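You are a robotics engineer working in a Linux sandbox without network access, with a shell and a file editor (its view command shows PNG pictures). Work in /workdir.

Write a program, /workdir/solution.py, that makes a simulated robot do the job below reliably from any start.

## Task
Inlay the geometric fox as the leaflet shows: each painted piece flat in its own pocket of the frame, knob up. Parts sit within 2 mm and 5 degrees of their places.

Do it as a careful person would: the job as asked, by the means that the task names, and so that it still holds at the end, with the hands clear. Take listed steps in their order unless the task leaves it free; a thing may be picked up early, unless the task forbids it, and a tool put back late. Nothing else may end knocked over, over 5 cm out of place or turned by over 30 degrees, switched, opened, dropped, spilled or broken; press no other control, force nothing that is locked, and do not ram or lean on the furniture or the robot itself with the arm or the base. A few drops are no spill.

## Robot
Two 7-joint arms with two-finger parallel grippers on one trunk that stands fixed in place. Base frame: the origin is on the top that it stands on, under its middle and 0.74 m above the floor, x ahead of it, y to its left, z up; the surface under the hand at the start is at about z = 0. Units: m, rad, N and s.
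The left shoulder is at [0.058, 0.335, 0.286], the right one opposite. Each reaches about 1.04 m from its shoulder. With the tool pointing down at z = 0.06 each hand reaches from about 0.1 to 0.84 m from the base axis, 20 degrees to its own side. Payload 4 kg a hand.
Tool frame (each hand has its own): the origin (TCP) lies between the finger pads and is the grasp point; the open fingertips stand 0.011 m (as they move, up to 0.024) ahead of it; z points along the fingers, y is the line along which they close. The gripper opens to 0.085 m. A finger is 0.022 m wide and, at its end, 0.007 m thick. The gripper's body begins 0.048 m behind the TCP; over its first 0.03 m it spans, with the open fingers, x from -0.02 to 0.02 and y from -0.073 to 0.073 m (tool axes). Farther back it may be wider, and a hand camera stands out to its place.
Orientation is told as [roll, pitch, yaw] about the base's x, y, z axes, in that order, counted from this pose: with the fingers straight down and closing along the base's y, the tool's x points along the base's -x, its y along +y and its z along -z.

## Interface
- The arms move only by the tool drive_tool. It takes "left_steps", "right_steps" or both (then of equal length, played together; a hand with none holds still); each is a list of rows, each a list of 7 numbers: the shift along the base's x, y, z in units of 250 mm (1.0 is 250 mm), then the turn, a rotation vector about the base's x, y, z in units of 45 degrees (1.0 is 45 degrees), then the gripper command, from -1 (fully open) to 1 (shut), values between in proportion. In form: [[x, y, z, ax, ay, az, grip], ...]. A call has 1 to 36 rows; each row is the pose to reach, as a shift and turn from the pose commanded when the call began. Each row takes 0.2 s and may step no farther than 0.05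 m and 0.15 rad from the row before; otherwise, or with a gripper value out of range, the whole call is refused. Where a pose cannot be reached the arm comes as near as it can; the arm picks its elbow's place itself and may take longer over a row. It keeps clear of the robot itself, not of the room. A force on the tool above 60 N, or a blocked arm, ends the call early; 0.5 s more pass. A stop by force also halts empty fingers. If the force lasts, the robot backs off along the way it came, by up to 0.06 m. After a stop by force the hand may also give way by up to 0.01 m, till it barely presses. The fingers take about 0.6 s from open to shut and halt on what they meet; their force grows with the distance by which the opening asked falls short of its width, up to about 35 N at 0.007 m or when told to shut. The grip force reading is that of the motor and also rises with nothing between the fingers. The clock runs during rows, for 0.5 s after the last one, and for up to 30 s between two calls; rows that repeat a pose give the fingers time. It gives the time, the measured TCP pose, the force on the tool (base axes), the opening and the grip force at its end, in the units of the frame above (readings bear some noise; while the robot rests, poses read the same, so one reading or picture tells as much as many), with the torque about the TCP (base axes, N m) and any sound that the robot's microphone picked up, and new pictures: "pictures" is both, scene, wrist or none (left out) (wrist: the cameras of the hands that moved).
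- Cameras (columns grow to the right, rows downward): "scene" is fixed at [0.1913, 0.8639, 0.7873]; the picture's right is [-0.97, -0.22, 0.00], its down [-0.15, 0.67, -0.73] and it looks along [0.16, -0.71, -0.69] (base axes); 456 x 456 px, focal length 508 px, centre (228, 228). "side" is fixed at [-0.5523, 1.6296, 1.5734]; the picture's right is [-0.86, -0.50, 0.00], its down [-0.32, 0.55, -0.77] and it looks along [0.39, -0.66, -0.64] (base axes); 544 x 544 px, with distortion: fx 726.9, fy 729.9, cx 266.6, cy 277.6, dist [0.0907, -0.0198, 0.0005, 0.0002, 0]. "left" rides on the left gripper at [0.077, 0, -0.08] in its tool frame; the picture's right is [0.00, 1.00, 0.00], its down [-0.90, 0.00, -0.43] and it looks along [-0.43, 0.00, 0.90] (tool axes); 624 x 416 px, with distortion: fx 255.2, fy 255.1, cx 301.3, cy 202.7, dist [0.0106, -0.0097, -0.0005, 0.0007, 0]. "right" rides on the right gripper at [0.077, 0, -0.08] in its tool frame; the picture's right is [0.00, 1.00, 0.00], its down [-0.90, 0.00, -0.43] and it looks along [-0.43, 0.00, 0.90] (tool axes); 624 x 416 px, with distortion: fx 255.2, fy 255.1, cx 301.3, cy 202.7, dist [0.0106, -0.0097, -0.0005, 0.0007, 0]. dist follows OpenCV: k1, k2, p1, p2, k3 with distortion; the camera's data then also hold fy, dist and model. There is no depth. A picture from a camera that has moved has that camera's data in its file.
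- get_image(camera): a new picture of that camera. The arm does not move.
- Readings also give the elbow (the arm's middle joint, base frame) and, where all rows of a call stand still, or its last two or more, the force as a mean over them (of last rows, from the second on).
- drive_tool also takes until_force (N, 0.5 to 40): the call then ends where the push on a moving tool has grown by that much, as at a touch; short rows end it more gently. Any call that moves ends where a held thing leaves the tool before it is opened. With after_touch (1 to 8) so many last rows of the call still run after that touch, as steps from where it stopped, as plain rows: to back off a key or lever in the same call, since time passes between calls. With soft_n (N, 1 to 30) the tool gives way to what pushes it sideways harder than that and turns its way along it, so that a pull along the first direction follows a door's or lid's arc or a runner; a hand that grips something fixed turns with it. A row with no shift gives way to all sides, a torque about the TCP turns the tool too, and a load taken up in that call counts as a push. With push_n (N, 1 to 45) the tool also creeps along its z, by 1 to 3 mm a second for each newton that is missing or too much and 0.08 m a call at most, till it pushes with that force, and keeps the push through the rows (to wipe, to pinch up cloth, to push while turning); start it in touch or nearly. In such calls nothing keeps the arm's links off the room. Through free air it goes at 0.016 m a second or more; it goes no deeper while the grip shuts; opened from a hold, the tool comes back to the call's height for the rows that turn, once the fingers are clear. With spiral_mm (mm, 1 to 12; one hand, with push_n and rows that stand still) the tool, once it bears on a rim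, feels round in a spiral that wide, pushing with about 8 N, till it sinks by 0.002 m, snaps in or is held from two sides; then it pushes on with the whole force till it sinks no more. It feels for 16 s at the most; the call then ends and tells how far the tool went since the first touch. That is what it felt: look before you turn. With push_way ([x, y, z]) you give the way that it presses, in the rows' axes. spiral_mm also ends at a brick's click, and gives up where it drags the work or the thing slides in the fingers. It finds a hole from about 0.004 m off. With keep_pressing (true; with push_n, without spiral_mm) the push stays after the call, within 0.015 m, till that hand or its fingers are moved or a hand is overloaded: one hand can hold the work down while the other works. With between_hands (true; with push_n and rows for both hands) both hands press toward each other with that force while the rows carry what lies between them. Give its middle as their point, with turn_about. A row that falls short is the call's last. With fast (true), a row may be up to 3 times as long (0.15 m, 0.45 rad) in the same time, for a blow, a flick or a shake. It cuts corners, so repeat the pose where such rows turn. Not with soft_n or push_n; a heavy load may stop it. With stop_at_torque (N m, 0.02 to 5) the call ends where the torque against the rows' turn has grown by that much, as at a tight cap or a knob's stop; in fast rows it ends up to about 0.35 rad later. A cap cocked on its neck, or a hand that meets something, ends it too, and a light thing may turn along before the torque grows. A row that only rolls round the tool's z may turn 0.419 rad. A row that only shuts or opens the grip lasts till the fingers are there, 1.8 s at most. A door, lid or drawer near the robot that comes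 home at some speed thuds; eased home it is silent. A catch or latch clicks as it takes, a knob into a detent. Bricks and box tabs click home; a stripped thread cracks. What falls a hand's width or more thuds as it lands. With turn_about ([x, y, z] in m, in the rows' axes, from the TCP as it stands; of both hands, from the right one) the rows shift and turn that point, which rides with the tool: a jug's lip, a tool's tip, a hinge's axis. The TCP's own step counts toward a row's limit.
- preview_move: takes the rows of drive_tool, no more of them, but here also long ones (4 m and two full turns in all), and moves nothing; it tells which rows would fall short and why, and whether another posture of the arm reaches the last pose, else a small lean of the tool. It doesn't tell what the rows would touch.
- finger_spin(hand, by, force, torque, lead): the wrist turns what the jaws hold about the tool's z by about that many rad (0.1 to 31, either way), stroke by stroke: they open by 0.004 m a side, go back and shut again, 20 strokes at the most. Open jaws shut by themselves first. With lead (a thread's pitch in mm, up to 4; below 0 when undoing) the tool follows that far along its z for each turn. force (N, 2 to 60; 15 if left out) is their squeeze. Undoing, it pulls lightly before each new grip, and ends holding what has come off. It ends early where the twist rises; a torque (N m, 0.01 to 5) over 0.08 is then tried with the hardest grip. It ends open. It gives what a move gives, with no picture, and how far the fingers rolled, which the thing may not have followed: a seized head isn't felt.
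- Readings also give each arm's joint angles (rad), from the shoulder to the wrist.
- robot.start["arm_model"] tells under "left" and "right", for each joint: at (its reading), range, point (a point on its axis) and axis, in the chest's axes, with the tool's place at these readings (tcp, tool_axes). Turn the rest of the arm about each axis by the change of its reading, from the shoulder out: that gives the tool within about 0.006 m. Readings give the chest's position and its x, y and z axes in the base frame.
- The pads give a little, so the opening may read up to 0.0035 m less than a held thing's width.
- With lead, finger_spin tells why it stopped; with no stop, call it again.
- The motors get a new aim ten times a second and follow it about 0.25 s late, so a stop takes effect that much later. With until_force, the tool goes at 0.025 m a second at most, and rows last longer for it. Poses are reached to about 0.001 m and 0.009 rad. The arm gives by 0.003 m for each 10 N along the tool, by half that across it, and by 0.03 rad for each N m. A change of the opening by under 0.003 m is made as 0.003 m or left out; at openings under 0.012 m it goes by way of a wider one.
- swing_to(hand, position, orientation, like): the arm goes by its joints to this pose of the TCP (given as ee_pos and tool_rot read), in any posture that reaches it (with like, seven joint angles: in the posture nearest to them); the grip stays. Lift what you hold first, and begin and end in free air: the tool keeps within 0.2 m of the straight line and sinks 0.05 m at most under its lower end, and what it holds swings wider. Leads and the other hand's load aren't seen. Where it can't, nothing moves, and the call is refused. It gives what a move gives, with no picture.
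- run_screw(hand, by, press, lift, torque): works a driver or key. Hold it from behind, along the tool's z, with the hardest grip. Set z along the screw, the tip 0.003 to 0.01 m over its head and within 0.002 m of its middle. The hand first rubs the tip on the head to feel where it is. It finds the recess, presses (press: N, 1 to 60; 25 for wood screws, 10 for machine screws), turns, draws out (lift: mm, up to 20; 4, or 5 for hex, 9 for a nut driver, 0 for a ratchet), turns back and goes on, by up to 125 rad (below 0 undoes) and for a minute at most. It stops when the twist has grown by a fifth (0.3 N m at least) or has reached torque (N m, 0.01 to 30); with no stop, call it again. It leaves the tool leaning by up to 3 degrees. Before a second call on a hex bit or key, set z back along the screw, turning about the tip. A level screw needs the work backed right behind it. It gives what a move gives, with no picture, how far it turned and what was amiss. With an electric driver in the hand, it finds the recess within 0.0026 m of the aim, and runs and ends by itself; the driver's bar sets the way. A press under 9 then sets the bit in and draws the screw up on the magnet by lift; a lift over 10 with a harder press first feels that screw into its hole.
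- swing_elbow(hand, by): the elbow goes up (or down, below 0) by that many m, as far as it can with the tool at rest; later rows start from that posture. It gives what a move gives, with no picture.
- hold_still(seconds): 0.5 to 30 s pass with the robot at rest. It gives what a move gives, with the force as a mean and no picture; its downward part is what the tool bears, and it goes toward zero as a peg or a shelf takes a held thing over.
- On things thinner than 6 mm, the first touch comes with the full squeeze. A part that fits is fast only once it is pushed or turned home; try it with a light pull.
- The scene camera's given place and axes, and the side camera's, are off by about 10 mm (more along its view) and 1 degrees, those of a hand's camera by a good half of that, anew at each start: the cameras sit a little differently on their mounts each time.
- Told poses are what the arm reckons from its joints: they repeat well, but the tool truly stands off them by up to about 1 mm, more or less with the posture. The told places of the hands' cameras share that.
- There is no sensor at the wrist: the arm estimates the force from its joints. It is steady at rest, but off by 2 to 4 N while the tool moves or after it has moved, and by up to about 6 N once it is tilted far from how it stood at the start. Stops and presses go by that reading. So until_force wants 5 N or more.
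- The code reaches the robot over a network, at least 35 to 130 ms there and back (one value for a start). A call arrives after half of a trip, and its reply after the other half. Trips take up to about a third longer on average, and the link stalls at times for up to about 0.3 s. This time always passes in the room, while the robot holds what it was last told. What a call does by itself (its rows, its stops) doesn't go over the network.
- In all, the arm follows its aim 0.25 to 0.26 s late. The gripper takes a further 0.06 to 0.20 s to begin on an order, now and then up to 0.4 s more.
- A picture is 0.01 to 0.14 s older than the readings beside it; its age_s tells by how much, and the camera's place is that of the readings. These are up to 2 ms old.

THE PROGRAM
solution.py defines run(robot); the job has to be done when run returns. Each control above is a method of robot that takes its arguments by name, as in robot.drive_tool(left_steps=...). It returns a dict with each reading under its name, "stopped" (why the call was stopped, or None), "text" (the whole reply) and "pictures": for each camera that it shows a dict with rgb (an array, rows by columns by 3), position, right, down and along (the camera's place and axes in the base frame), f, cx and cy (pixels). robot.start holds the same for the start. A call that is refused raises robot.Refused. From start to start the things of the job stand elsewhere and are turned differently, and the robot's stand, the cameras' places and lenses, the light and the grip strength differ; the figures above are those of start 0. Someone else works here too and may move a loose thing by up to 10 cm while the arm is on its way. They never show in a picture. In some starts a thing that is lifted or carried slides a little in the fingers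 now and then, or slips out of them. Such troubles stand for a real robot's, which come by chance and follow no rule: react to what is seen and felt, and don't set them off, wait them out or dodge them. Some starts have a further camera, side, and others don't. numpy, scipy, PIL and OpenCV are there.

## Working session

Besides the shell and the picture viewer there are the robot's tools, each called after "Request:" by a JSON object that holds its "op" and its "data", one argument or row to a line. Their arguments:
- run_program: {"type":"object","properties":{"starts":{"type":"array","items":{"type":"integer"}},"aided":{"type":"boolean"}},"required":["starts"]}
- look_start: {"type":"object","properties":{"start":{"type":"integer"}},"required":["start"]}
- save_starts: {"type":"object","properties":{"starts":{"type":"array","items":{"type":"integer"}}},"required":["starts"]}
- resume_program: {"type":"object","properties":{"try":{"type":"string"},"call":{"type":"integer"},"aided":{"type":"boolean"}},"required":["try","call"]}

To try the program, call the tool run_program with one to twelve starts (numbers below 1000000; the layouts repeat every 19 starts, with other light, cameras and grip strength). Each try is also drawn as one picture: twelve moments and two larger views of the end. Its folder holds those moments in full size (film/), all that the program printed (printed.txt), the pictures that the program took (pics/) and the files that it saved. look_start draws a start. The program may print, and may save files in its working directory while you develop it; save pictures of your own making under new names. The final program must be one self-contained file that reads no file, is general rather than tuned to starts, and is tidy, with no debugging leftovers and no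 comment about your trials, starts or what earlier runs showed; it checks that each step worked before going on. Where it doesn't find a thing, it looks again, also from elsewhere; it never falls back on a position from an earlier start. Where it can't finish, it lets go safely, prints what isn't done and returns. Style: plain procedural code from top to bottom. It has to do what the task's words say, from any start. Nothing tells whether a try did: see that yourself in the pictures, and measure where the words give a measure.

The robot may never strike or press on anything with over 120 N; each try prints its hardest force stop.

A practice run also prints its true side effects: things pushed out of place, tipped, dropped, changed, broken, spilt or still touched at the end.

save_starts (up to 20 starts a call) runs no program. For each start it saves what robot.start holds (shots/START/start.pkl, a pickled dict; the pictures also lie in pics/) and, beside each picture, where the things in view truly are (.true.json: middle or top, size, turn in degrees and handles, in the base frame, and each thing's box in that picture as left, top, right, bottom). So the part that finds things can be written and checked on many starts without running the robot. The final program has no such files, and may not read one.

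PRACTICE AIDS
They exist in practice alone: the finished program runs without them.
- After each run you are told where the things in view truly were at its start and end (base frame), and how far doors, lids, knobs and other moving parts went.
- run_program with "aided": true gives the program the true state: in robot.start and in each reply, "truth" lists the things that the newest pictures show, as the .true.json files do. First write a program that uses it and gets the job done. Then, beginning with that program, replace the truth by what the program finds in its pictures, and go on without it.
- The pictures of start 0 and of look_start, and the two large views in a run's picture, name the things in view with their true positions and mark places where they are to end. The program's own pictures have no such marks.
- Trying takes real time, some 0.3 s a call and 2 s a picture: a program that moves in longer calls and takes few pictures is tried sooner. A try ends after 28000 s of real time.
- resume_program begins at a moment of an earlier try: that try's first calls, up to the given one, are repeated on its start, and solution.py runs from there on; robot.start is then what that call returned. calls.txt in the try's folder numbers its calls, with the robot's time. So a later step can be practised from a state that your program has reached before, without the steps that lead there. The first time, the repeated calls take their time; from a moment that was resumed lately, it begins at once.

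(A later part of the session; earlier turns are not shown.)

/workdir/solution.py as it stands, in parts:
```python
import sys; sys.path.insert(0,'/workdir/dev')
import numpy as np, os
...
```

Request:
{"op": "run_program", "data": {
  "starts": [1,9],
  "aided": true
}}

```text
start 1: the program ran to its end; ended at 212 s after 133 calls; force stops 1, the hardest at 70 N; side effects: inlay board is still touched; picture: runs/004_start1/film.png
truly, at the start (base frame, m): fox frame middle [0.353, -0.1, 0.018], turned -90.0 degrees; left ear piece middle [0.43, -0.554, 0.012], turned 63.0 degrees; right ear piece middle [0.18, 0.138, 0.017], turned 172.0 degrees; forehead piece middle [0.464, 0.18, 0.02], turned -125.0 degrees; left eye piece middle [0.401, 0.149, 0.02], turned -82.0 degrees; right eye piece middle [0.463, -0.441, 0.02], turned -136.0 degrees; left cheek piece middle [0.434, -0.35, 0.02], turned -95.0 degrees; right cheek piece middle [0.356, 0.278, 0.02], turned 4.0 degrees; chest piece middle [0.183, -0.513, 0.015], turned 39.0 degrees; left shoulder piece middle [0.445, 0.252, 0.02], turned -31.0 degrees; right shoulder piece middle [0.398, -0.26, 0.02], turned -174.0 degrees; left leg piece middle [0.152, -0.263, 0.012], turned 176.0 degrees; right leg piece middle [0.303, 0.17, 0.02], turned 159.0 degrees; tail piece middle [0.297, -0.49, 0.02], turned 129.0 degrees; tail tip piece middle [0.474, 0.053, 0.02], turned -89.0 degrees; leaflet middle [0.633, -0.1, 0.133], turned -90.0 degrees
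truly, at the end (base frame, m): fox frame middle [0.397, -0.104, 0.018], turned -89.0 degrees; left ear piece middle [0.497, -0.56, 0.012], turned -34.0 degrees; right ear piece middle [0.183, 0.147, 0.012], turned -172.0 degrees; forehead piece middle [0.475, 0.253, 0.02], turned -125.0 degrees; left eye piece middle [0.411, 0.221, 0.02], turned -81.0 degrees; right eye piece middle [0.479, -0.361, 0.02], turned -134.0 degrees; left cheek piece middle [0.453, -0.277, 0.02], turned -94.0 degrees; right cheek piece middle [0.365, 0.35, 0.02], turned 4.0 degrees; chest piece middle [0.183, -0.514, 0.012], turned 42.0 degrees; left shoulder piece middle [0.454, 0.326, 0.02], turned -30.0 degrees; right shoulder piece middle [0.415, -0.222, 0.02], turned -135.0 degrees; left leg piece middle [0.152, -0.263, 0.012], turned 176.0 degrees; right leg piece middle [0.313, 0.241, 0.02], turned 160.0 degrees; tail piece middle [0.383, -0.447, 0.012], turned 102.0 degrees; tail tip piece middle [0.502, 0.143, 0.02], turned -52.0 degrees; inlay drawing board middle [0.369, -0.027, 0.004], turned -89.0 degrees
heekpiece_0 [ 0.421 -0.35   0.071] [0.3991, -0.4777, 0.0179] [-1.216, 1.546, -1.644, 2.035, 1.45, 1.595, 0.775]
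P_leftcheekpiece_1 [ 0.429 -0.362  0.071] [0.4053, -0.4919, 0.0119] [-1.141, 1.569, -1.642, 1.995, 1.503, 1.712, 1.918]
P_leftcheekpiece_2 [ 0.429 -0.338  0.071] [0.4067, -0.4687, 0.0093] [-1.253, 1.525, -1.593, 2.108, 1.515, 1.457, -0.443]
P_leftcheekpiece_3 [ 0.444 -0.341  0.071] [0.4164, -0.474, 0.0077] [-1.203, 1.478, -1.546, 2.162, 1.616, 1.449, -1.761]
P_rightshoulderpiece_0 [ 0.385 -0.26   0.071] [0.3635, -0.3873, 0.0178] [-1.052, 1.546, -1.662, 2.25, 1.449, 1.571, 0.391]
P_rightshoulderpiece_1 [ 0.393 -0.272  0.071] [0.3677, -0.4009, 0.0063] [-0.96, 1.566, -1.627, 2.189, 1.464, 1.689, 1.552]
P_rightshoulderpiece_2 [ 0.393 -0.248  0.071] [0.3692, -0.378, 0.0066] [-1.077, 1.501, -1.574, 2.311, 1.536, 1.414, -0.829]
P_rightshoulderpiece_3 [ 0.408 -0.251  0.071] [0.3783, -0.3833, 0.0063] [-0.995, 1.461, -1.539, 2.36, 1.632, 1.459, -2.171]
STOP stopped in row 4 (right hand): the force on the tool passed its limit at 70 N (the readings are from after the stop); the commanded pose is now the measured one
P_rightlegpiece_0 [0.29  0.17  0.071] [0.2769, 0.0444, 0.036] [0.253, 1.342, -1.491, 1.953, 1.438, 1.337, -0.62]
P_rightlegpiece_1 [0.298 0.158 0.071] [0.2981, 0.1573, 0.0716] [0.595, 1.442, -1.627, 1.307, 1.401, 1.742, 2.424]
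P_rightlegpiece_2 [0.298 0.182 0.071] [0.2977, 0.1822, 0.0713] [0.51, 1.339, -1.484, 1.428, 1.314, 1.417, 0.028]
P_rightlegpiece_3 [0.313 0.179 0.071] [0.3121, 0.1789, 0.0716] [0.539, 1.236, -1.34, 1.461, 1.295, 1.339, -1.201]
P_tailpiece_0 [ 0.284 -0.49   0.071] [0.2888, -0.4908, 0.011] [-0.553, 0.616, 0.122, 2.353, -0.382, 0.255, 2.334]
P_tailpiece_1 [ 0.292 -0.502  0.071] [0.2947, -0.5073, 0.0083] [-0.574, 0.635, -0.007, 2.313, 0.318, 0.262, 2.726]
P_tailpiece_2 [ 0.292 -0.478  0.071] [0.2979, -0.4832, 0.0101] [-0.632, 0.611, 0.052, 2.416, -0.836, 0.159, 1.614]
P_tailpiece_3 [ 0.307 -0.481  0.071] [0.3052, -0.4883, 0.0092] [-0.874, 0.654, -0.374, 2.456, -1.412, -0.209, 0.902]
P_tailtippiece_0 [0.461 0.053 0.071] [0.4798, 0.0495, 0.0326] [0.223, 1.141, -1.018, 1.426, 1.012, 1.087, -0.131]
P_tailtippiece_1 [0.469 0.041 0.071] [0.4708, 0.0473, 0.0142] [0.225, 1.304, -1.196, 1.307, 1.122, 1.325, 1.072]
P_tailtippiece_2 [0.469 0.065 0.071] [0.4805, 0.063, 0.0176] [0.349, 1.038, -0.747, 1.471, 0.862, 0.862, -1.265]
P_tailtippiece_3 [0.484 0.062 0.071] [0.4859, 0.0568, 0.0174] [0.37, 1.087, -0.812, 1.405, 0.96, 1.023, -2.513]

start 9: the program ran to its end; ended at 211 s after 133 calls; force stops 0; side effects: none; picture: runs/004_start9/film.png
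truly, at the start (base frame, m): fox frame middle [0.352, -0.202, 0.018], turned -91.0 degrees; left ear piece middle [0.347, -0.609, 0.017], turned -12.0 degrees; right ear piece middle [0.238, 0.165, 0.02], turned 7.0 degrees; forehead piece middle [0.438, 0.114, 0.02], turned -103.0 degrees; left eye piece middle [0.405, 0.045, 0.02], turned -83.0 degrees; right eye piece middle [0.454, -0.546, 0.02], turned -138.0 degrees; left cheek piece middle [0.427, -0.454, 0.02], turned -96.0 degrees; right cheek piece middle [0.35, 0.199, 0.019], turned -171.0 degrees; chest piece middle [0.211, -0.604, 0.018], turned -84.0 degrees; left shoulder piece middle [0.462, 0.191, 0.02], turned -146.0 degrees; right shoulder piece middle [0.426, -0.352, 0.02], turned -119.0 degrees; left leg piece middle [0.29, -0.408, 0.02], turned -85.0 degrees; right leg piece middle [0.189, 0.063, 0.019], turned 38.0 degrees; tail piece middle [0.145, -0.461, 0.016], turned -74.0 degrees; tail tip piece middle [0.378, -0.039, 0.02], turned 137.0 degrees; fox t-shirt middle [0.383, -0.958, 0.036], its own corners (two of the hem, then the upper outer ends) [[0.304, -0.957, 0.002], [0.376, -0.947, 0.002], [0.431, -1.05, 0.001], [0.328, -0.875, 0.001]], the middle of its top edge [0.466, -0.971, 0.005], 19% lying open
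truly, at the end (base frame, m): fox frame middle [0.352, -0.202, 0.018], turned -91.0 degrees; left ear piece middle [0.347, -0.609, 0.017], turned -12.0 degrees; right ear piece middle [0.238, 0.165, 0.02], turned 7.0 degrees; forehead piece middle [0.438, 0.114, 0.02], turned -103.0 degrees; left eye piece middle [0.405, 0.045, 0.02], turned -83.0 degrees; right eye piece middle [0.454, -0.546, 0.02], turned -138.0 degrees; left cheek piece middle [0.427, -0.454, 0.02], turned -96.0 degrees; right cheek piece middle [0.35, 0.199, 0.019], turned -171.0 degrees; chest piece middle [0.211, -0.604, 0.018], turned -84.0 degrees; left shoulder piece middle [0.462, 0.191, 0.02], turned -146.0 degrees; right shoulder piece middle [0.426, -0.352, 0.02], turned -119.0 degrees; left leg piece middle [0.29, -0.408, 0.02], turned -85.0 degrees; right leg piece middle [0.189, 0.063, 0.019], turned 38.0 degrees; tail piece middle [0.145, -0.461, 0.016], turned -74.0 degrees; tail tip piece middle [0.378, -0.039, 0.02], turned 137.0 degrees; inlay drawing board middle [0.352, -0.202, 0.004], turned -91.0 degrees
, 0.34, 0.653]
P_righteyepiece_3 [ 0.464 -0.537  0.071] [0.3386, -0.5387, 0.1503] [2.594, -0.195, 3.075, 2.363, 0.778, 0.386, -1.89]
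P_leftcheekpiece_0 [ 0.414 -0.454  0.071] [0.2883, -0.4557, 0.1506] [1.227, -0.843, 1.597, 2.265, 0.574, 0.934, 0.745]
P_leftcheekpiece_1 [ 0.422 -0.466  0.071] [0.2966, -0.4679, 0.1506] [1.679, -1.079, 1.567, 1.99, 0.745, 1.524, 1.487]
P_leftcheekpiece_2 [ 0.422 -0.442  0.071] [0.2974, -0.4464, 0.1515] [2.044, -0.063, 3.042, 2.532, -0.749, 0.555, 1.438]
P_leftcheekpiece_3 [ 0.437 -0.445  0.071] [0.2972, -0.4471, 0.1524] [2.04, -0.056, 3.039, 2.532, -0.749, 0.553, 1.422]
P_leftshoulderpiece_0 [0.449 0.191 0.071] [0.3113, 0.0232, 0.202] [3.058, -1.012, 1.58, 1.716, 0.728, 1.293, 0.628]
P_leftshoulderpiece_1 [0.457 0.179 0.071] [0.3124, 0.0237, 0.2031] [3.061, -1.014, 1.58, 1.707, 0.728, 1.302, 0.639]
P_leftshoulderpiece_2 [0.457 0.203 0.071] [0.3133, 0.0389, 0.2042] [3.063, -0.691, 1.642, 2.044, 1.031, 0.913, -1.182]
P_leftshoulderpiece_3 [0.472 0.2   0.071] [0.3143, 0.0387, 0.2038] [3.067, -0.682, 1.649, 2.044, 1.031, 0.909, -1.197]
P_rightshoulderpiece_0 [ 0.413 -0.352  0.071] [0.2563, -0.5136, 0.1629] [1.555, -1.236, 1.347, 2.005, 0.838, 1.77, 1.442]
P_rightshoulderpiece_1 [ 0.421 -0.364  0.071] [0.2655, -0.5263, 0.1629] [1.758, -1.075, 1.415, 2.145, 0.986, 1.784, 2.382]
P_rightshoulderpiece_2 [ 0.421 -0.34   0.071] [0.2648, -0.5016, 0.1628] [1.145, -0.764, 1.676, 2.166, 0.482, 1.037, 1.0]
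P_rightshoulderpiece_3 [ 0.436 -0.343  0.071] [0.2795, -0.5051, 0.1628] [0.791, -0.33, 1.614, 2.47, 0.099, 0.44, 0.33]
P_leftlegpiece_0 [ 0.277 -0.408  0.071] [0.1208, -0.5699, 0.163] [1.073, -1.07, 1.435, 2.119, 0.834, 1.695, 1.906]
P_leftlegpiece_1 [ 0.285 -0.42   0.071] [0.1291, -0.5824, 0.1633] [1.241, -1.056, 1.262, 2.358, 1.012, 1.773, 2.658]
P_leftlegpiece_2 [ 0.285 -0.396  0.071] [0.1287, -0.5578, 0.1633] [0.705, -0.813, 1.649, 2.14, 0.545, 1.229, 1.368]
P_leftlegpiece_3 [ 0.3   -0.399  0.071] [0.1435, -0.5609, 0.1623] [0.271, -0.497, 1.628, 2.403, 0.218, 0.674, 0.763]
P_tailtippiece_0 [ 0.365 -0.039  0.071] [0.2085, -0.2017, 0.1628] [0.778, 0.129, 0.588, 2.384, -0.422, 0.941, 2.068]
P_tailtippiece_1 [ 0.373 -0.051  0.071] [0.2169, -0.2139, 0.1626] [0.853, 0.248, 0.309, 2.208, -0.087, 1.059, 2.665]
P_tailtippiece_2 [ 0.373 -0.027  0.071] [0.2177, -0.1924, 0.1642] [-1.312, 0.325, -1.728, 2.529, -0.028, 0.536, 0.703]
P_tailtippiece_3 [ 0.388 -0.03   0.071] [0.2193, -0.1916, 0.1655] [-1.307, 0.354, -1.756, 2.531, 0.04, 0.529, 0.586]
```

```bash
cd /workdir; head -34 runs/004_start1/printed.txt; head -24 runs/004_start9/printed.txt; python3 - <<'E'
import pickle
for n in ['F01','F02','F03']:
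    d=pickle.load(open(f'runs/004_start1/{n}.pkl','rb')); t=d['_last']['text']; print(n, [l for l in t.split('\n') if not l.startswith(('left','chest'))])
E
```

```text
F00 [ 0.318 -0.1    0.183] [0.3175, -0.1008, 0.1832] [0.03, 0.548, -0.803, 1.796, 0.183, 1.169, 2.25]
F01 [ 0.329 -0.125  0.183] [0.3284, -0.1257, 0.1829] [0.066, 0.632, -0.951, 1.758, 0.456, 1.339, 2.763]
F02 [ 0.352 -0.115  0.166] [0.3512, -0.1146, 0.1661] [0.15, 0.897, -1.246, 1.721, 0.857, 1.621, 3.007]
F03 [ 0.4   -0.139  0.109] [0.3999, -0.1389, 0.1091] [-0.288, 1.061, -1.468, 1.955, 1.121, 1.3, 3.063]
F04 [ 0.3   -0.139  0.109] [0.3005, -0.1396, 0.1093] [-0.232, 0.956, -1.515, 2.213, 1.08, 1.178, 2.777]
F05 [ 0.388 -0.121  0.101] [0.3878, -0.1212, 0.1004] [-0.201, 0.934, -1.293, 1.969, 1.028, 1.124, 2.295]
F06 [ 0.397 -0.1    0.087] [0.3969, -0.1004, 0.0866] [-0.113, 0.93, -1.136, 1.838, 0.867, 1.082, 1.77]
F07 [ 0.277 -0.1    0.087] [0.2768, -0.1007, 0.0866] [-0.03, 0.799, -1.173, 2.15, 0.866, 0.892, 1.464]
F08 [ 0.293 -0.14   0.079] [0.2926, -0.1406, 0.0796] [-0.213, 0.953, -1.206, 2.046, 0.757, 1.045, 1.738]
F09 [ 0.293 -0.07   0.079] [0.2924, -0.0701, 0.0791] [-0.017, 0.983, -1.173, 1.915, 0.735, 1.063, 1.667]
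F10 [ 0.413 -0.07   0.079] [0.4123, -0.0707, 0.079] [-0.047, 1.096, -1.147, 1.56, 0.756, 1.293, 1.925]
F11 [ 0.413 -0.13   0.079] [0.4121, -0.1303, 0.079] [-0.188, 1.066, -1.155, 1.665, 0.764, 1.271, 1.984]
F12 [ 0.329 -0.075  0.183] [0.3283, -0.0752, 0.1829] [-0.279, 0.686, -1.237, 1.902, 0.412, 0.986, 1.246]
F13 [ 0.352 -0.085  0.166] [0.3514, -0.0854, 0.1666] [-0.412, 0.539, -1.11, 2.114, 0.246, 0.572, 0.859]
F14 [ 0.4   -0.061  0.109] [0.3994, -0.061, 0.109] [0.216, 0.656, -0.684, 1.822, 0.539, 0.86, 0.478]
F15 [ 0.3   -0.061  0.109] [0.2999, -0.0618, 0.1091] [0.332, 0.529, -0.698, 2.059, 0.513, 0.731, 0.284]
F16 [ 0.329 -0.071  0.109] [0.3289, -0.0709, 0.1093] [0.414, 0.492, -0.469, 2.026, 0.335, 0.695, -0.26]
F17 [ 0.342 -0.098  0.109] [0.3413, -0.0984, 0.1085] [0.504, 0.445, -0.241, 2.058, 0.168, 0.66, -0.817]
F18 [ 0.373 -0.098  0.179] [0.3729, -0.0977, 0.1791] [0.586, 0.267, -0.183, 2.04, 0.278, 0.707, -0.92]
F19 [ 0.319 -0.05   0.179] [0.3196, -0.0498, 0.1791] [0.091, 0.361, -0.77, 2.021, 0.159, 0.724, 0.714]
F20 [ 0.239 -0.1    0.214] [0.2381, -0.1007, 0.2143] [-0.161, 0.295, -1.29, 2.079, 0.339, 1.009, 1.836]
P_leftearpiece_0 [ 0.417 -0.554  0.071] [0.4161, -0.5545, 0.0716] [-1.145, 0.929, -1.04, 1.803, 0.92, 1.103, 2.859]
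P_leftearpiece_1 [ 0.425 -0.566  0.071] [0.4205, -0.56, 0.0715] [-1.162, 1.634, -1.916, 1.824, 1.538, 2.021, 3.06]
P_leftearpiece_2 [ 0.425 -0.542  0.071] [0.4205, -0.5359, 0.0708] [-1.333, 1.318, -1.569, 1.876, 1.258, 1.424, 0.789]
P_leftearpiece_3 [ 0.44  -0.545  0.071] [0.4354, -0.5388, 0.0716] [-1.314, 1.166, -1.428, 1.943, 1.278, 1.213, -0.45]
P_foreheadpiece_0 [0.451 0.18  0.071] [0.4408, 0.0471, 0.0714] [0.141, 1.297, -1.426, 1.447, 1.201, 1.41, 0.972]
P_foreheadpiece_1 [0.459 0.168 0.071] [0.4435, 0.0438, 0.071] [0.173, 1.553, -1.806, 1.407, 1.494, 1.772, 1.246]
P_foreheadpiece_2 [0.459 0.192 0.071] [0.4437, 0.0611, 0.0711] [0.155, 1.449, -1.66, 1.532, 1.499, 1.576, -0.515]
P_foreheadpiece_3 [0.474 0.189 0.071] [0.4439, 0.0612, 0.0712] [0.155, 1.449, -1.66, 1.532, 1.499, 1.578, -0.513]
P_lefteyepiece_0 [0.388 0.149 0.071] [0.3678, 0.0225, 0.018] [0.098, 1.548, -1.635, 1.799, 1.531, 1.534, -0.316]
P_lefteyepiece_1 [0.396 0.137 0.071] [0.3699, 0.0152, 0.0104] [0.159, 1.585, -1.651, 1.665, 1.475, 1.665, 0.946]
P_lefteyepiece_2 [0.396 0.161 0.071] [0.3752, 0.0325, 0.0111] [0.124, 1.527, -1.587, 1.843, 1.62, 1.499, -1.569]
P_lefteyepiece_3 [0.411 0.158 0.071] [0.3811, 0.0278, 0.0095] [0.197, 1.511, -1.562, 1.787, 1.614, 1.597, -2.775]
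P_righteyepiece_0 [ 0.45  -0.441  0.071] [0.4268, -0.5674, 0.011] [-1.288, 1.604, -1.676, 1.785, 1.497, 1.682, 1.096]
F00 [ 0.317 -0.202  0.183] [0.3163, -0.2021, 0.1831] [1.281, 0.969, 1.735, 1.995, -0.761, 1.686, -2.41]
F01 [ 0.328 -0.227  0.183] [0.3269, -0.2271, 0.1828] [1.405, 0.852, 1.618, 1.991, -0.593, 1.417, -1.878]
F02 [ 0.351 -0.217  0.166] [0.3503, -0.2169, 0.167] [1.55, 0.831, 1.485, 2.007, -0.478, 1.162, -1.499]
F03 [ 0.399 -0.241  0.109] [0.3987, -0.2408, 0.1094] [1.061, 0.651, 1.185, 2.135, -0.798, 0.908, -1.038]
F04 [ 0.299 -0.241  0.109] [0.2985, -0.241, 0.1089] [1.328, 0.501, 1.33, 2.419, -0.756, 0.75, -1.063]
F05 [ 0.387 -0.223  0.101] [0.3864, -0.2235, 0.1008] [1.189, 0.792, 1.367, 2.169, -0.953, 1.031, -1.719]
F06 [ 0.396 -0.202  0.087] [0.3956, -0.202, 0.087] [1.164, 0.983, 1.421, 2.042, -1.012, 1.278, -2.428]
F07 [ 0.276 -0.202  0.087] [0.2754, -0.202, 0.0871] [1.436, 0.89, 1.56, 2.386, -0.991, 1.161, -2.358]
F08 [ 0.292 -0.242  0.079] [0.2907, -0.2423, 0.0794] [1.131, 0.948, 1.405, 2.232, -0.878, 1.279, -2.299]
F09 [ 0.292 -0.172  0.079] [0.291, -0.1717, 0.0798] [1.3, 0.981, 1.396, 2.152, -0.935, 1.368, -2.505]
F10 [ 0.412 -0.172  0.079] [0.4112, -0.172, 0.0794] [1.051, 1.073, 1.309, 1.777, -0.948, 1.499, -2.59]
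F11 [ 0.412 -0.232  0.079] [0.4109, -0.232, 0.079] [0.946, 1.052, 1.311, 1.838, -0.906, 1.445, -2.45]
F12 [ 0.328 -0.177  0.183] [0.3274, -0.1768, 0.1834] [1.23, 0.965, 1.796, 2.077, -0.915, 1.754, -3.06]
F13 [ 0.351 -0.187  0.166] [0.3373, -0.1836, 0.174] [1.065, 1.208, 2.0, 2.157, -1.016, 2.051, -3.056]
F14 [ 0.399 -0.163  0.109] [0.338, -0.1838, 0.1728] [1.072, 1.213, 2.005, 2.157, -1.019, 2.046, -3.061]
F15 [ 0.299 -0.163  0.109] [0.2378, -0.1841, 0.1722] [1.257, 1.093, 2.162, 2.421, -0.784, 1.888, -2.955]
F16 [ 0.328 -0.173  0.109] [0.2492, -0.1877, 0.1726] [1.147, 1.201, 2.321, 2.47, -0.744, 2.021, -3.06]
F17 [ 0.341 -0.2    0.109] [0.2492, -0.1877, 0.1728] [1.147, 1.199, 2.32, 2.468, -0.745, 2.019, -3.058]
F18 [ 0.372 -0.2    0.179] [0.2503, -0.1881, 0.1749] [1.147, 1.197, 2.321, 2.461, -0.744, 2.023, -3.061]
F19 [ 0.318 -0.152  0.179] [0.1964, -0.1394, 0.175] [1.686, 1.038, 1.894, 2.187, -0.752, 1.766, -2.402]
F20 [ 0.238 -0.202  0.214] [0.116, -0.1897, 0.21] [2.841, 0.714, 1.974, 2.311, -0.271, 1.257, -2.152]
P_rightearpiece_0 [0.225 0.165 0.071] [0.1153, 0.1708, 0.1505] [1.834, 0.888, 0.562, 1.155, -0.178, 1.497, -2.868]
P_rightearpiece_1 [0.233 0.153 0.071] [0.1239, 0.1587, 0.1501] [1.88, 0.592, 0.304, 1.689, 0.297, 0.866, -2.129]
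P_rightearpiece_2 [0.233 0.177 0.071] [0.124, 0.1706, 0.1509] [1.798, 0.869, 0.49, 1.168, -0.113, 1.471, -2.854]
F01 ['clock: 5.2', 'right_ee_pos: [0.3284, -0.1257, 0.1829]', 'right_tool_rot: [0.0, 0.3, 0.798]', 'right_force: [0.9, 0.7, 0.0]', 'right_mean force: [0.92, 0.52, -0.13]', 'right_torque: [0.01, 0.23, 0.04]', 'right_width: 0.0853', 'right_gripper_force: 0.0', 'right_joint angles: [0.066, 0.632, -0.951, 1.758, 0.456, 1.339, 2.763]', 'right_elbow: [0.3039, -0.3219, 0.6289]', "right joints allow a turn about the tool's z of: [6.283, -1.047]"]
F02 ['clock: 7.5', 'right_ee_pos: [0.3512, -0.1146, 0.1661]', 'right_tool_rot: [-0.005, 0.4, 1.494]', 'right_force: [-0.1, 1.5, 0.9]', 'right_mean force: [0.08, 1.55, 1.07]', 'right_torque: [-0.04, -0.06, -0.03]', 'right_width: 0.0853', 'right_gripper_force: 0.0', 'right_joint angles: [0.15, 0.897, -1.246, 1.721, 0.857, 1.621, 3.007]', 'right_elbow: [0.3829, -0.291, 0.5531]', "right joints allow a turn about the tool's z of: [6.283, -0.349]"]
F03 ['clock: 9.1', 'right_ee_pos: [0.3999, -0.1389, 0.1091]', 'right_tool_rot: [0.002, -0.002, 1.501]', 'right_force: [0.2, 1.5, 0.3]', 'right_mean force: [0.8, 1.21, 0.12]', 'right_torque: [-0.2, 0.17, -0.11]', 'right_width: 0.0853', 'right_gripper_force: 0.1', 'right_joint angles: [-0.288, 1.061, -1.468, 1.955, 1.121, 1.3, 3.063]', 'right_elbow: [0.406, -0.444, 0.497]', "right joints allow a turn about the tool's z of: [6.283, 0.0]"]
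```

```bash
cd /workdir; cat > dev/cam.py <<'E'
import numpy as np, cv2, pickle
from scipy.spatial.transform import Rotation as Rot
def load(p,h='right'):
    d=pickle.load(open(p,'rb')); pic=d['pictures'][h]; pic['_last']=d.get('_last'); pic['_truth']=d.get('truth'); return pic
def campose(pic,he=np.zeros(6)):
    R=np.array([pic['right'],pic['down'],pic['along']]).T
    u,_,vt=np.linalg.svd(R); R=u@vt
    return R@Rot.from_rotvec(he[3:6]).as_matrix(), np.array(pic['position'])+R@he[:3]
def project(pic,P,he=np.zeros(6),k=np.zeros(4)):
    R,t=campose(pic,he); Q=(P-t)@R
    x=Q[...,0]/Q[...,2]; y=Q[...,1]/Q[...,2]; r2=x*x+y*y
    k1,k2,p1,p2,k3=pic['dist']; g=1+(k1+k[3])*r2+k2*r2*r2
    xd=x*g+2*p1*x*y+p2*(r2+2*x*x); yd=y*g+p1*(r2+2*y*y)+2*p2*x*y
    return np.stack([pic['f']*(1+k[0])*xd+pic['cx']+k[1],pic['fy']*(1+k[0])*yd+pic['cy']+k[2]],-1)
def sample(img,uv):
    sh=uv.shape[:-1]; uv=uv.reshape(-1,2); 
    from scipy.ndimage import map_coordinates
    if img.ndim==2: return map_coordinates(img,[uv[:,1],uv[:,0]],order=1,mode='nearest').reshape(sh)
    return np.stack([map_coordinates(img[...,c],[uv[:,1],uv[:,0]],order=1,mode='nearest') for c in range(img.shape[2])],-1).reshape(sh+(img.shape[2],))
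E
python3 - <<'E'
import sys; sys.path.insert(0,'/workdir/dev')
from cam import *
from PIL import Image
pic=load('runs/004_start1/F00.pkl')
S=4
u,v=np.meshgrid(np.arange(-120*S,120*S)/S,np.arange(160*S,-160*S,-1)/S)
P=np.stack([0.353+v/1000,-0.1-u/1000,0.027+0*u],-1)
uv=project(pic,P).astype(np.float32)
im=cv2.remap(pic['rgb'],uv[...,0],uv[...,1],cv2.INTER_CUBIC)
im=cv2.convertScaleAbs(im,alpha=1.4)
for a in range(-120,120,20): cv2.line(im,((a+120)*S,0),((a+120)*S,1280),(0,0,255),1); cv2.putText(im,str(a),((a+120)*S+2,12),0,0.4,(255,0,0))
for a in range(-160,160,20): cv2.line(im,(0,(160-a)*S),(960,(160-a)*S),(0,0,255),1); cv2.putText(im,str(a),(2,(160-a)*S-2),0,0.4,(255,0,0))
Image.fromarray(im).save('v/a.png')
E
```

```text
(no output)
```

View /workdir/v/a.png

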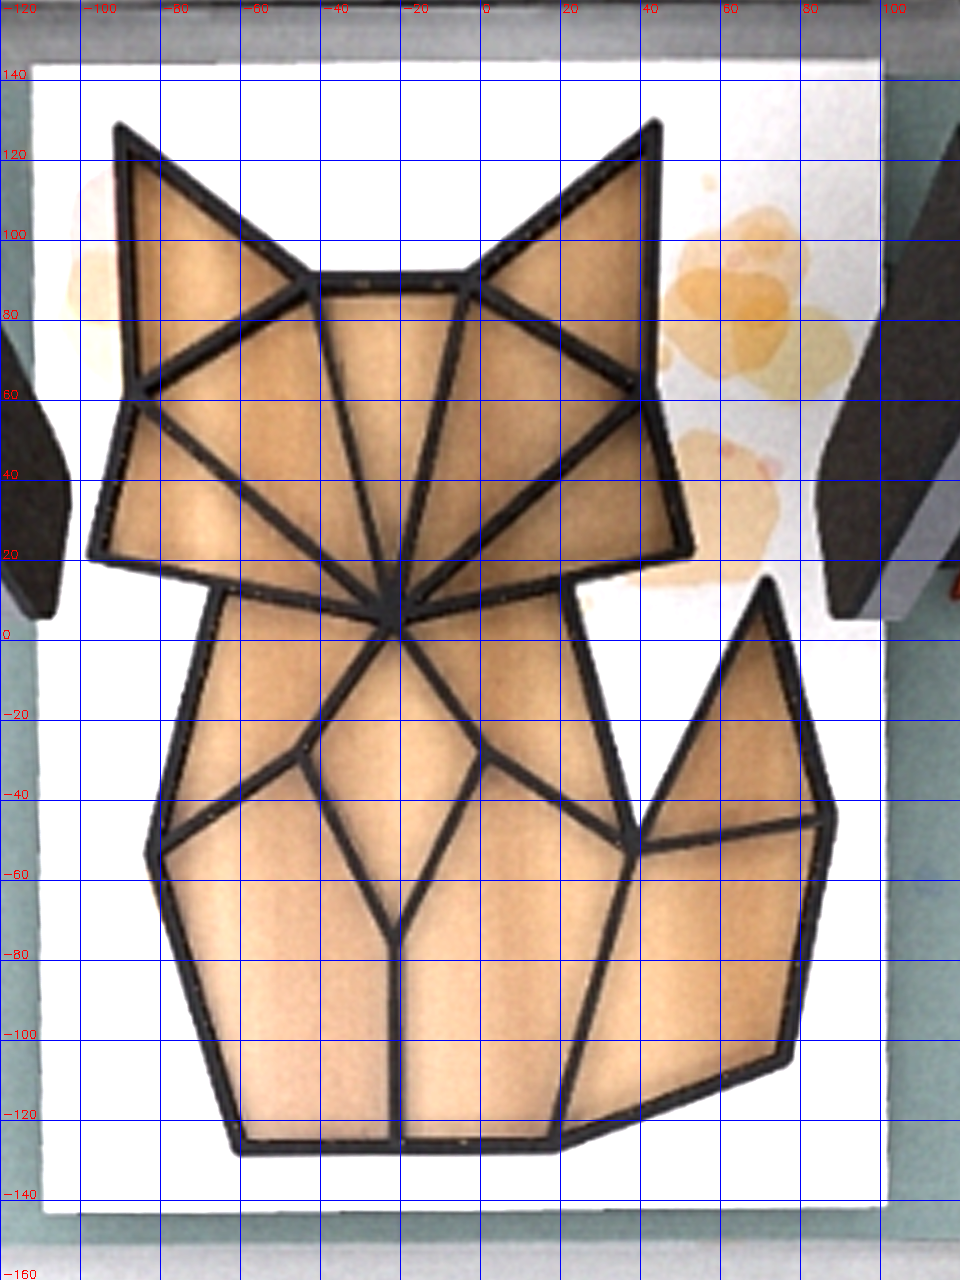

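```bash
cd /workdir; cat > dev/fitframe.py <<'E'
import sys; sys.path.insert(0,'/workdir/dev')
from cam import *
from scipy.optimize import least_squares
from PIL import Image
G0=dict(N=[0,5],B=[20,90],T=[63,61],E=[67,128],C=[74,21],K=[44,14],S=[23,-29],D=[0,-75],H=[59.5,-53],F=[39.5,-126],M=[0,-126],U=[108,-44],V=[97.5,-104],W=[93,14])
keys=list(G0)
PO={'lear':'t b e','rear':'B T E','fore':'N B b','leye':'N b t','reye':'N T B','lcheek':'N t c','rcheek':'N C T','chest':'N s D S','lsh':'N k h s','rsh':'N S H K','lleg':'s h f M D','rleg':'S D M F H','tail':'H F V U','tip':'H U W'}
OUT='M F V U W H K C T E B b e t c k h f'.split()
def verts(g):
    V={}
    for i,k in enumerate(keys):
        p=g[2*i:2*i+2].copy()
        if k in 'NDM': p[0]=0
        V[k]=p; V[k.lower()]=p*[-1,1]
    return V
def inset(P,d):
    E=np.roll(P,-1,0)-P; E/=np.linalg.norm(E,axis=1)[:,None]; n=np.stack([-E[:,1],E[:,0]],1); m=np.roll(n,1,0)
    return P+d*(n+m)/(1+(n*m).sum(1))[:,None]
def edges(g):
    V=verts(g); w,wo,dep,x0,x1,y0,y1,dz=g[28:36]
    L=[]
    for n,s in PO.items():
        P=inset(np.array([V[k] for k in s.split()]),w)
        for i in range(len(P)): L.append((P[i],P[(i+1)%len(P)],'in',n,i))
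    P=inset(np.array([V[k] for k in OUT]),-wo)
    for i in range(len(P)): L.append((P[(i+1)%len(P)],P[i],'out','out',i))
    P=np.array([[x0,y0],[x1,y0],[x1,y1],[x0,y1]])
    for i in range(4): L.append((P[i],P[(i+1)%4],'rect','rect',i))
    return L
def toW(p,z,fp):
    c,s=np.cos(fp[3]),np.sin(fp[3])
    return np.stack([fp[0]+(c*p[...,0]-s*p[...,1])/1000,fp[1]+(s*p[...,0]+c*p[...,1])/1000,fp[2]+z/1000+0*p[...,0]],-1)
def free(uv):
    u,v=uv[...,0],uv[...,1]
    return (u>8)&(u<616)&(v>8)&((v<222)|((abs(u-301)<62)&(v<335)))
def measure(pic,g,fp,he,k,rng):
    Y=cv2.GaussianBlur(pic['rgb'].astype(np.float32)@np.array([.4,.45,.15],np.float32),(0,0),0.6)
    R,t=campose(pic,he); obs=[]
    for ei,(a,b,kind,n,i) in enumerate(edges(g)):
        l=np.linalg.norm(b-a); d=(b-a)/l; nn=np.array([-d[1],d[0]])
        m=7 if kind!='rect' else 10
        ts=np.linspace(m/l,1-m/l,max(2,int((l-2*m)/(4 if kind!='rect' else 15))))
        p=a+ts[:,None]*(b-a)
        W=toW(p,0,fp); nW=toW(p+nn,0,fp)-W
        facing=((t-W)*nW).sum(1)/np.linalg.norm(nW,axis=1)/(t[2]-W[:,2])
        low=(facing>0)&(kind=='in')
        z=np.where(low,-g[30],0)+(g[35] if kind=='rect' else 0)
        uv=project(pic,toW(p,z,fp),he,k); tg=project(pic,toW(p+d*.5,z,fp),he,k)-uv; tg/=np.linalg.norm(tg,axis=1)[:,None]
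        no=project(pic,toW(p+nn*.5,z,fp),he,k)-uv; no-=tg*(no*tg).sum(1)[:,None]; no/=np.linalg.norm(no,axis=1)[:,None]
        s=np.arange(-rng-1,rng+1.01,.25)
        pr=sample(Y,uv[:,None,None]+s[None,:,None,None]*no[:,None,None]+np.array([-2,-1,0,1,2.])[None,None,:,None]*tg[:,None,None]).mean(2)
        gr=pr[:,4:]-pr[:,:-4]; ss=s[2:-2]
        j=gr.argmax(1)
        for q in range(len(p)):
            if not free(uv[q]) or j[q]<3 or j[q]>len(ss)-4 or gr[q,j[q]]<8: continue
            w=np.clip(gr[q]-0.6*gr[q,j[q]],0,None)*(abs(ss-ss[j[q]])<1.6)
            obs.append([ei,ts[q],low[q],*(uv[q]+no[q]*(w@ss)/w.sum()),*no[q]])
    return np.array(obs)
def resid(pic,o,E,g,fp,he,k,bias):
    ei=o[:,0].astype(int); p=E[0][ei]+o[:,1:2]*(E[1][ei]-E[0][ei]); z=-g[30]*o[:,2]+g[35]*E[2][ei]
    return ((project(pic,toW(p,z,fp),he,k)-o[:,3:5])*o[:,5:7]).sum(1)+bias
def EE(g):
    L=edges(g); return np.array([e[0] for e in L]),np.array([e[1] for e in L]),np.array([e[2]=='rect' for e in L])
if __name__=='__main__':
    run=sys.argv[1]; fx,fy=float(sys.argv[2]),float(sys.argv[3]); n=int(sys.argv[4])
    pics=[load(f'{run}/F{i:02d}.pkl') for i in range(n)]
    g=np.array(sum(G0.values(),[])+[1.7,2.2,5,-90,122,-143,144,0],float)
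    fp=np.array([fx,fy+0.016,0.027,-np.pi/2]); k=np.zeros(4); 
    hes=[]
    he=np.zeros(6); he[0]=float(sys.argv[5])
    for rng in [9,7,5,4,3]:
        O=[measure(p,g,fp,he,k,rng) for p in pics]; E=EE(g)
        f=lambda x: np.concatenate([resid(p,o,E,g,x[:4],x[4:10],k,0) for p,o in zip(pics,O)])
        r=least_squares(f,np.r_[fp,he],loss='cauchy',f_scale=rng/4,x_scale=.001); fp,he=r.x[:4],r.x[4:]
        print(rng,np.round(r.x,4),np.median(abs(r.fun)),len(r.fun))
    bias=0; dl=np.zeros((n,6))
    for it in range(3):
        O=[measure(p,g,fp,he+d,k,2.5) for p,d in zip(pics,dl)]
        def f(x):
            g=x[:36]; E=EE(g); d=x[51:].reshape(n,6)
            return np.concatenate([resid(p,o,E,g,x[36:40],x[40:46]+dd,x[46:50],x[50]) for p,o,dd in zip(pics,O,d)]+[(d/[.0004,.0004,.0004,.001,.001,.001]).ravel()*.3,[g[0],g[14],g[20],g[33]+g[34],g[21]-g[19]]])
        r=least_squares(f,np.r_[g,fp,he,k,bias,dl.ravel()],loss='soft_l1',f_scale=.2,x_scale='jac',max_nfev=8); x=r.x
        g,fp,he,k,bias,dl=x[:36],x[36:40],x[40:46],x[46:50],x[50],x[51:].reshape(n,6)
        print(np.median(abs(r.fun)))
    np.set_printoptions(precision=3,suppress=True,linewidth=150)
    print({kk:g[2*i:2*i+2].round(2).tolist() for i,kk in enumerate(keys)}); print('w,wo,dep,x0,x1,y0,y1,dz',g[28:]); print(fp*1000,he*1000,k,bias); print((dl*1000).std(0))
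    L=edges(g); E=EE(g)
    rr=np.concatenate([resid(p,o,E,g,fp,he+d,k,bias) for p,o,d in zip(pics,O,dl)]); oo=np.concatenate(O)
    print([(e[3],e[4],round(float(np.median(rr[oo[:,0]==i])),2)) for i,e in enumerate(L) if abs(np.median(rr[oo[:,0]==i]))>.1])
    pickle.dump((g,fp,he,k,dl),open(f'{run}/fit.pk','wb'))
E
time python3 dev/fitframe.py runs/004_start1 0.353 -0.1 21 -0.004;  python3 dev/fitframe.py runs/004_start9 0.352 -0.202 13 0
```

```text
9 [ 3.529e-01 -8.230e-02  2.750e-02 -1.570e+00 -3.600e-03  1.400e-03
 -1.500e-03  9.500e-03 -1.400e-03  5.900e-03] 0.8457472112699647 9490
7 [ 3.5290e-01 -8.2300e-02  2.7700e-02 -1.5699e+00 -3.6000e-03  1.6000e-03
 -1.6000e-03  1.0100e-02 -1.2000e-03  5.9000e-03] 0.8149291357468256 9490
5 [ 3.5280e-01 -8.2300e-02  2.8100e-02 -1.5702e+00 -3.6000e-03  2.0000e-03
 -1.7000e-03  1.1000e-02 -1.0000e-03  6.1000e-03] 0.7776991890937024 9406
4 [ 3.5270e-01 -8.2300e-02  2.8400e-02 -1.5705e+00 -3.7000e-03  2.3000e-03
 -1.8000e-03  1.1800e-02 -7.0000e-04  6.3000e-03] 0.7347903109168008 9085
3 [ 3.5270e-01 -8.2300e-02  2.8500e-02 -1.5712e+00 -3.8000e-03  2.4000e-03
 -1.5000e-03  1.1800e-02 -2.0000e-04  7.1000e-03] 0.6792964727650757 8638
0.3868239543073332
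0.4077206922596969
0.4077206922596969
{'N': [0.0, 5.12], 'B': [19.9, 90.02], 'T': [63.22, 61.11], 'E': [67.02, 127.73], 'C': [74.14, 21.01], 'K': [43.82, 14.0], 'S': [23.16, -28.66], 'D': [0.0, -75.17], 'H': [59.6, -53.0], 'F': [39.51, -126.51], 'M': [0.0, -127.24], 'U': [108.25, -44.52], 'V': [97.65, -104.58], 'W': [93.11, 13.84]}
w,wo,dep,x0,x1,y0,y1,dz [   1.643    2.2      4.902  -81.384  122.101 -142.911  139.261   -0.054]
[  352.708   -82.309    28.446 -1571.223] [-3.8    2.392 -1.557 11.754 -0.218  7.075] [ 0.     0.004 -0.004 -0.001] -0.051061101084949136
[0.22  0.135 0.295 0.56  0.92  0.356]
[('lear', 1, -0.29), ('lear', 2, 0.42), ('rear', 1, 0.12), ('rear', 2, -0.16), ('fore', 0, -0.2), ('fore', 1, -0.16), ('leye', 0, 0.17), ('leye', 1, 0.41), ('reye', 0, -0.11), ('reye', 1, 0.32), ('reye', 2, 0.47), ('lcheek', 1, 0.86), ('rcheek', 1, 0.4), ('rcheek', 2, 0.34), ('chest', 0, 0.69), ('chest', 1, 0.38), ('chest', 2, 0.15), ('chest', 3, 0.3), ('lsh', 0, 0.44), ('lsh', 1, 0.17), ('lsh', 2, -0.55), ('lsh', 3, -0.39), ('rsh', 0, -0.11), ('rsh', 1, -0.36), ('rsh', 2, -0.11), ('rsh', 3, 0.56), ('lleg', 0, 0.84), ('lleg', 1, 0.32), ('lleg', 2, 0.36), ('lleg', 4, -0.14), ('rleg', 0, 0.18), ('rleg', 1, 0.24), ('rleg', 2, 0.3), ('rleg', 3, 0.14), ('rleg', 4, 0.56), ('tail', 0, 0.2), ('tail', 1, 0.78), ('tail', 2, 0.17), ('tail', 3, -0.42), ('tip', 0, 0.73), ('tip', 1, 0.38), ('tip', 2, -0.26), ('out', 0, -0.17), ('out', 1, -0.66), ('out', 3, -0.11), ('out', 4, 0.77), ('out', 5, 0.32), ('out', 6, 0.36), ('out', 7, -0.26), ('out', 9, 0.39), ('out', 10, 0.43), ('out', 11, 0.66), ('out', 13, -0.29), ('out', 14, 0.3), ('out', 15, 0.17), ('out', 17, -0.2), ('rect', 0, -0.17), ('rect', 1, 0.38), ('rect', 2, 1.31)]
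9 [ 3.5370e-01 -1.8520e-01  2.6800e-02 -1.5891e+00 -4.0000e-04  1.9000e-03
 -4.5000e-03 -3.8000e-03 -3.2000e-03 -1.3800e-02] 0.8558099356516389 4952
7 [ 3.5390e-01 -1.8530e-01  2.6700e-02 -1.5895e+00 -5.0000e-04  2.6000e-03
 -5.3000e-03 -8.0000e-04 -4.5000e-03 -1.5000e-02] 0.8866200633743827 5486
5 [ 3.5400e-01 -1.8530e-01  2.6400e-02 -1.5894e+00 -5.0000e-04  2.1000e-03
 -5.0000e-03 -2.2000e-03 -4.7000e-03 -1.4800e-02] 0.8550586976469929 5408
4 [ 3.5400e-01 -1.8530e-01  2.6300e-02 -1.5894e+00 -4.0000e-04  2.0000e-03
 -4.9000e-03 -2.9000e-03 -4.8000e-03 -1.4400e-02] 0.8276558234992465 5294
3 [ 3.5410e-01 -1.8530e-01  2.6200e-02 -1.5892e+00 -3.0000e-04  1.9000e-03
 -4.8000e-03 -3.1000e-03 -5.4000e-03 -1.4500e-02] 0.78847843618571 5073
0.15367734111248924
0.16895867124949343
0.16895867124949343
{'N': [0.0, 5.4], 'B': [19.68, 89.6], 'T': [63.87, 61.5], 'E': [66.95, 126.57], 'C': [74.47, 21.08], 'K': [43.32, 14.3], 'S': [23.44, -27.91], 'D': [-0.0, -75.96], 'H': [60.02, -53.11], 'F': [39.46, -126.42], 'M': [-0.0, -126.62], 'U': [108.89, -44.83], 'V': [97.77, -105.67], 'W': [93.57, 12.76]}
w,wo,dep,x0,x1,y0,y1,dz [   1.564    2.036    4.656  -91.509  122.789 -136.833  146.106   -0.385]
[  354.076  -185.212    26.227 -1589.277] [ -0.334   1.899  -4.884  -3.041  -5.325 -14.625] [ 0.001 -0.009 -0.016 -0.001] -0.16163130356016572
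[0.466 0.595 1.084 1.522 1.618 0.781]
[('lear', 0, -0.17), ('lear', 2, 0.16), ('rear', 0, -0.18), ('rear', 1, -0.11), ('fore', 0, -0.12), ('fore', 1, -0.35), ('leye', 1, 0.28), ('reye', 1, 0.11), ('reye', 2, 0.11), ('lsh', 2, -0.13), ('rsh', 0, 0.13), ('rsh', 1, -0.2), ('rsh', 2, -0.12), ('lleg', 0, 0.34), ('lleg', 2, 0.51), ('rleg', 2, 0.61), ('rleg', 4, 0.25), ('tail', 1, 0.15), ('tail', 2, -0.25), ('tail', 3, -0.24), ('tip', 0, 0.29), ('out', 0, -1.07), ('out', 1, -0.59), ('out', 2, -0.11), ('out', 4, 0.24), ('out', 5, -0.12), ('out', 7, -0.15), ('out', 10, 0.32), ('out', 12, -0.19), ('out', 13, -0.11), ('out', 17, -0.98), ('rect', 1, -0.15), ('rect', 3, -1.78)]
numpy/_core/fromnumeric.py:3860: RuntimeWarning: Mean of empty slice.
  return _methods._mean(a, axis=axis, dtype=dtype,
numpy/_core/_methods.py:144: RuntimeWarning: invalid value encountered in scalar divide
  ret = ret.dtype.type(ret / rcount)

real	0m12.321s
user	0m15.109s
sys	0m0.223s
numpy/_core/fromnumeric.py:3860: RuntimeWarning: Mean of empty slice.
  return _methods._mean(a, axis=axis, dtype=dtype,
numpy/_core/_methods.py:144: RuntimeWarning: invalid value encountered in scalar divide
  ret = ret.dtype.type(ret / rcount)
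```

```bash
cd /workdir; cat >> dev/cam.py <<'E'
def gn(f,x,h,c,prior=None,it=4):
    """IRLS Gauss-Newton; h = step per parameter; prior = (x0,sigma)."""
    x=np.array(x,float); h=np.broadcast_to(h,x.shape)
    for _ in range(it):
        r=f(x); J=np.stack([f(x+h*e)-r for e in np.eye(len(x))],1)
        d=np.zeros(len(x))
        for _ in range(5):
            w=1/(1+((r+J@d)/c)**2)/c**2
            A=J.T@(J*w[:,None])+1e-6*np.eye(len(x)); b=J.T@(w*r)
            if prior is not None:
                A+=np.diag((h/prior[1])**2); b+=h*(x-prior[0])/prior[1]**2
            d=-np.linalg.solve(A,b)
        x=x+d*h
    return x,f(x)
E
python3 - <<'E'
s=open('/workdir/dev/fitframe.py').read()
s=s[:s.index("    for rng in [9")]+'''    np.set_printoptions(precision=3,suppress=True,linewidth=150)
    for rng in [9,7,5,4,3]:
        O=[measure(p,g,fp,he,k,rng) for p in pics]; E=EE(g)
        f=lambda x: np.concatenate([resid(p,o,E,g,x[:4],x[4:10],k,0) for p,o in zip(pics,O)])
        x,r=gn(f,np.r_[fp,he],1e-5,rng/4,it=2); fp,he=x[:4],x[4:]
    bias=0; dl=np.zeros((n,6))
    for it in range(4):
        O=[measure(p,g,fp,he+d,k,[5,3,2.5,2.5][it]) for p,d in zip(pics,dl)]
        def f(x):
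            g=x[:36]; E=EE(g); d=x[51:].reshape(n,6)
            return np.concatenate([resid(p,o,E,g,x[36:40],x[40:46]+dd,x[46:50],x[50]) for p,o,dd in zip(pics,O,d)])
        x0=np.r_[g,fp,he,k,bias,dl.ravel()]
        pm=x0.copy(); pm[46:]=0
        sg=np.r_[[3]*36,[.01]*10,[1e-6]*4 if len(sys.argv)<7 else [.01,3,3,.01],1,[.0002,.0002,.0002,.0005,.0005,.0005]*n]
        x,r=gn(f,x0,np.r_[[.01]*36,[1e-5]*10,1e-4,.01,.01,1e-4,.01,[1e-5]*6*n],[1,.5,.3,.3][it],(pm,sg),it=1)
        g,fp,he,k,bias,dl=x[:36],x[36:40],x[40:46],x[46:50],x[50],x[51:].reshape(n,6)
        print(np.median(abs(r)))
'''+s[s.index("    np.set_printoptions"):]
open('/workdir/dev/fitframe.py','w').write(s)
E
python3 dev/fitframe.py runs/004_start1 0.353 -0.1 21 -0.004 2>&1 | grep -v -i warn; python3 dev/fitframe.py runs/004_start1 0.353 -0.1 21 -0.004 k 2>&1 | grep -v -i warn;  python3 dev/fitframe.py runs/004_start9 0.352 -0.202 13 0 2>&1 | grep -v -i warn
```

```text
0.08956235549175554
0.07932802961761806
0.07555076451117651
0.07575997369144442
{'N': [0.0, 6.56], 'B': [19.96, 92.41], 'T': [65.94, 64.51], 'E': [67.87, 130.11], 'C': [75.93, 22.55], 'K': [44.01, 15.78], 'S': [23.98, -27.41], 'D': [0.0, -77.42], 'H': [61.96, -53.4], 'F': [39.95, -129.53], 'M': [0.0, -129.48], 'U': [111.97, -45.37], 'V': [100.07, -107.49], 'W': [96.05, 14.21]}
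w,wo,dep,x0,x1,y0,y1,dz [   1.555    2.186    4.953  -90.     125.884 -145.418  146.363    0.11 ]
[  352.135   -81.684    26.848 -1570.212] [-3.781  0.395 -6.099  9.086 -1.506  5.969] [ 0. -0. -0.  0.] -0.07131048100560505
[0.086 0.114 0.104 0.335 0.277 0.301]
[('rear', 2, 0.16), ('lcheek', 1, 0.1), ('rleg', 2, -0.11), ('tail', 1, -0.13), ('tip', 2, 0.13), ('out', 1, -0.11), ('out', 4, 0.14), ('out', 9, 0.17)]
0.08718693330509066
0.07669130074930675
0.0741718109112609
0.0739754864901068
{'N': [0.0, 6.56], 'B': [19.94, 92.33], 'T': [65.89, 64.46], 'E': [67.8, 129.96], 'C': [75.88, 22.53], 'K': [43.98, 15.76], 'S': [23.97, -27.4], 'D': [0.0, -77.37], 'H': [61.92, -53.38], 'F': [39.93, -129.43], 'M': [0.0, -129.38], 'U': [111.91, -45.36], 'V': [99.99, -107.43], 'W': [95.99, 14.17]}
w,wo,dep,x0,x1,y0,y1,dz [   1.559    2.192    4.927  -89.969  125.841 -145.35   146.256    0.02 ]
[  352.121   -81.713    26.592 -1570.598] [-4.067  0.091 -5.894  9.832 -1.727  6.556] [ 0.001 -0.43  -0.501  0.001] -0.07456551840364445
[0.078 0.087 0.098 0.296 0.25  0.266]
[('rear', 2, 0.17), ('tail', 1, -0.11), ('tip', 2, 0.14), ('out', 1, -0.1), ('out', 4, 0.13), ('out', 9, 0.19), ('out', 10, 0.11)]
0.08453281232070431
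0.07381874518788523
0.07188339727743119
0.0719222941735354
{'N': [0.0, 6.5], 'B': [19.97, 92.47], 'T': [65.97, 64.51], 'E': [67.86, 130.09], 'C': [75.97, 22.55], 'K': [44.03, 15.77], 'S': [23.99, -27.45], 'D': [0.0, -77.41], 'H': [61.96, -53.43], 'F': [39.97, -129.51], 'M': [0.0, -129.43], 'U': [111.97, -45.42], 'V': [100.03, -107.49], 'W': [96.1, 14.04]}
w,wo,dep,x0,x1,y0,y1,dz [   1.575    2.199    4.839  -90.092  125.974 -145.473  146.447    0.037]
[  352.279  -184.185    26.293 -1590.485] [ -0.534   2.409 -10.106   2.315  -2.488 -13.717] [ 0. -0. -0.  0.] -0.13831332656492287
[0.093 0.095 0.133 0.247 0.214 0.158]
[('rear', 2, 0.14), ('lcheek', 1, 0.15), ('lleg', 2, -0.1), ('rleg', 2, -0.1), ('tail', 1, -0.15), ('tip', 2, 0.18), ('out', 1, -0.11), ('out', 4, 0.17), ('out', 9, 0.14)]
```

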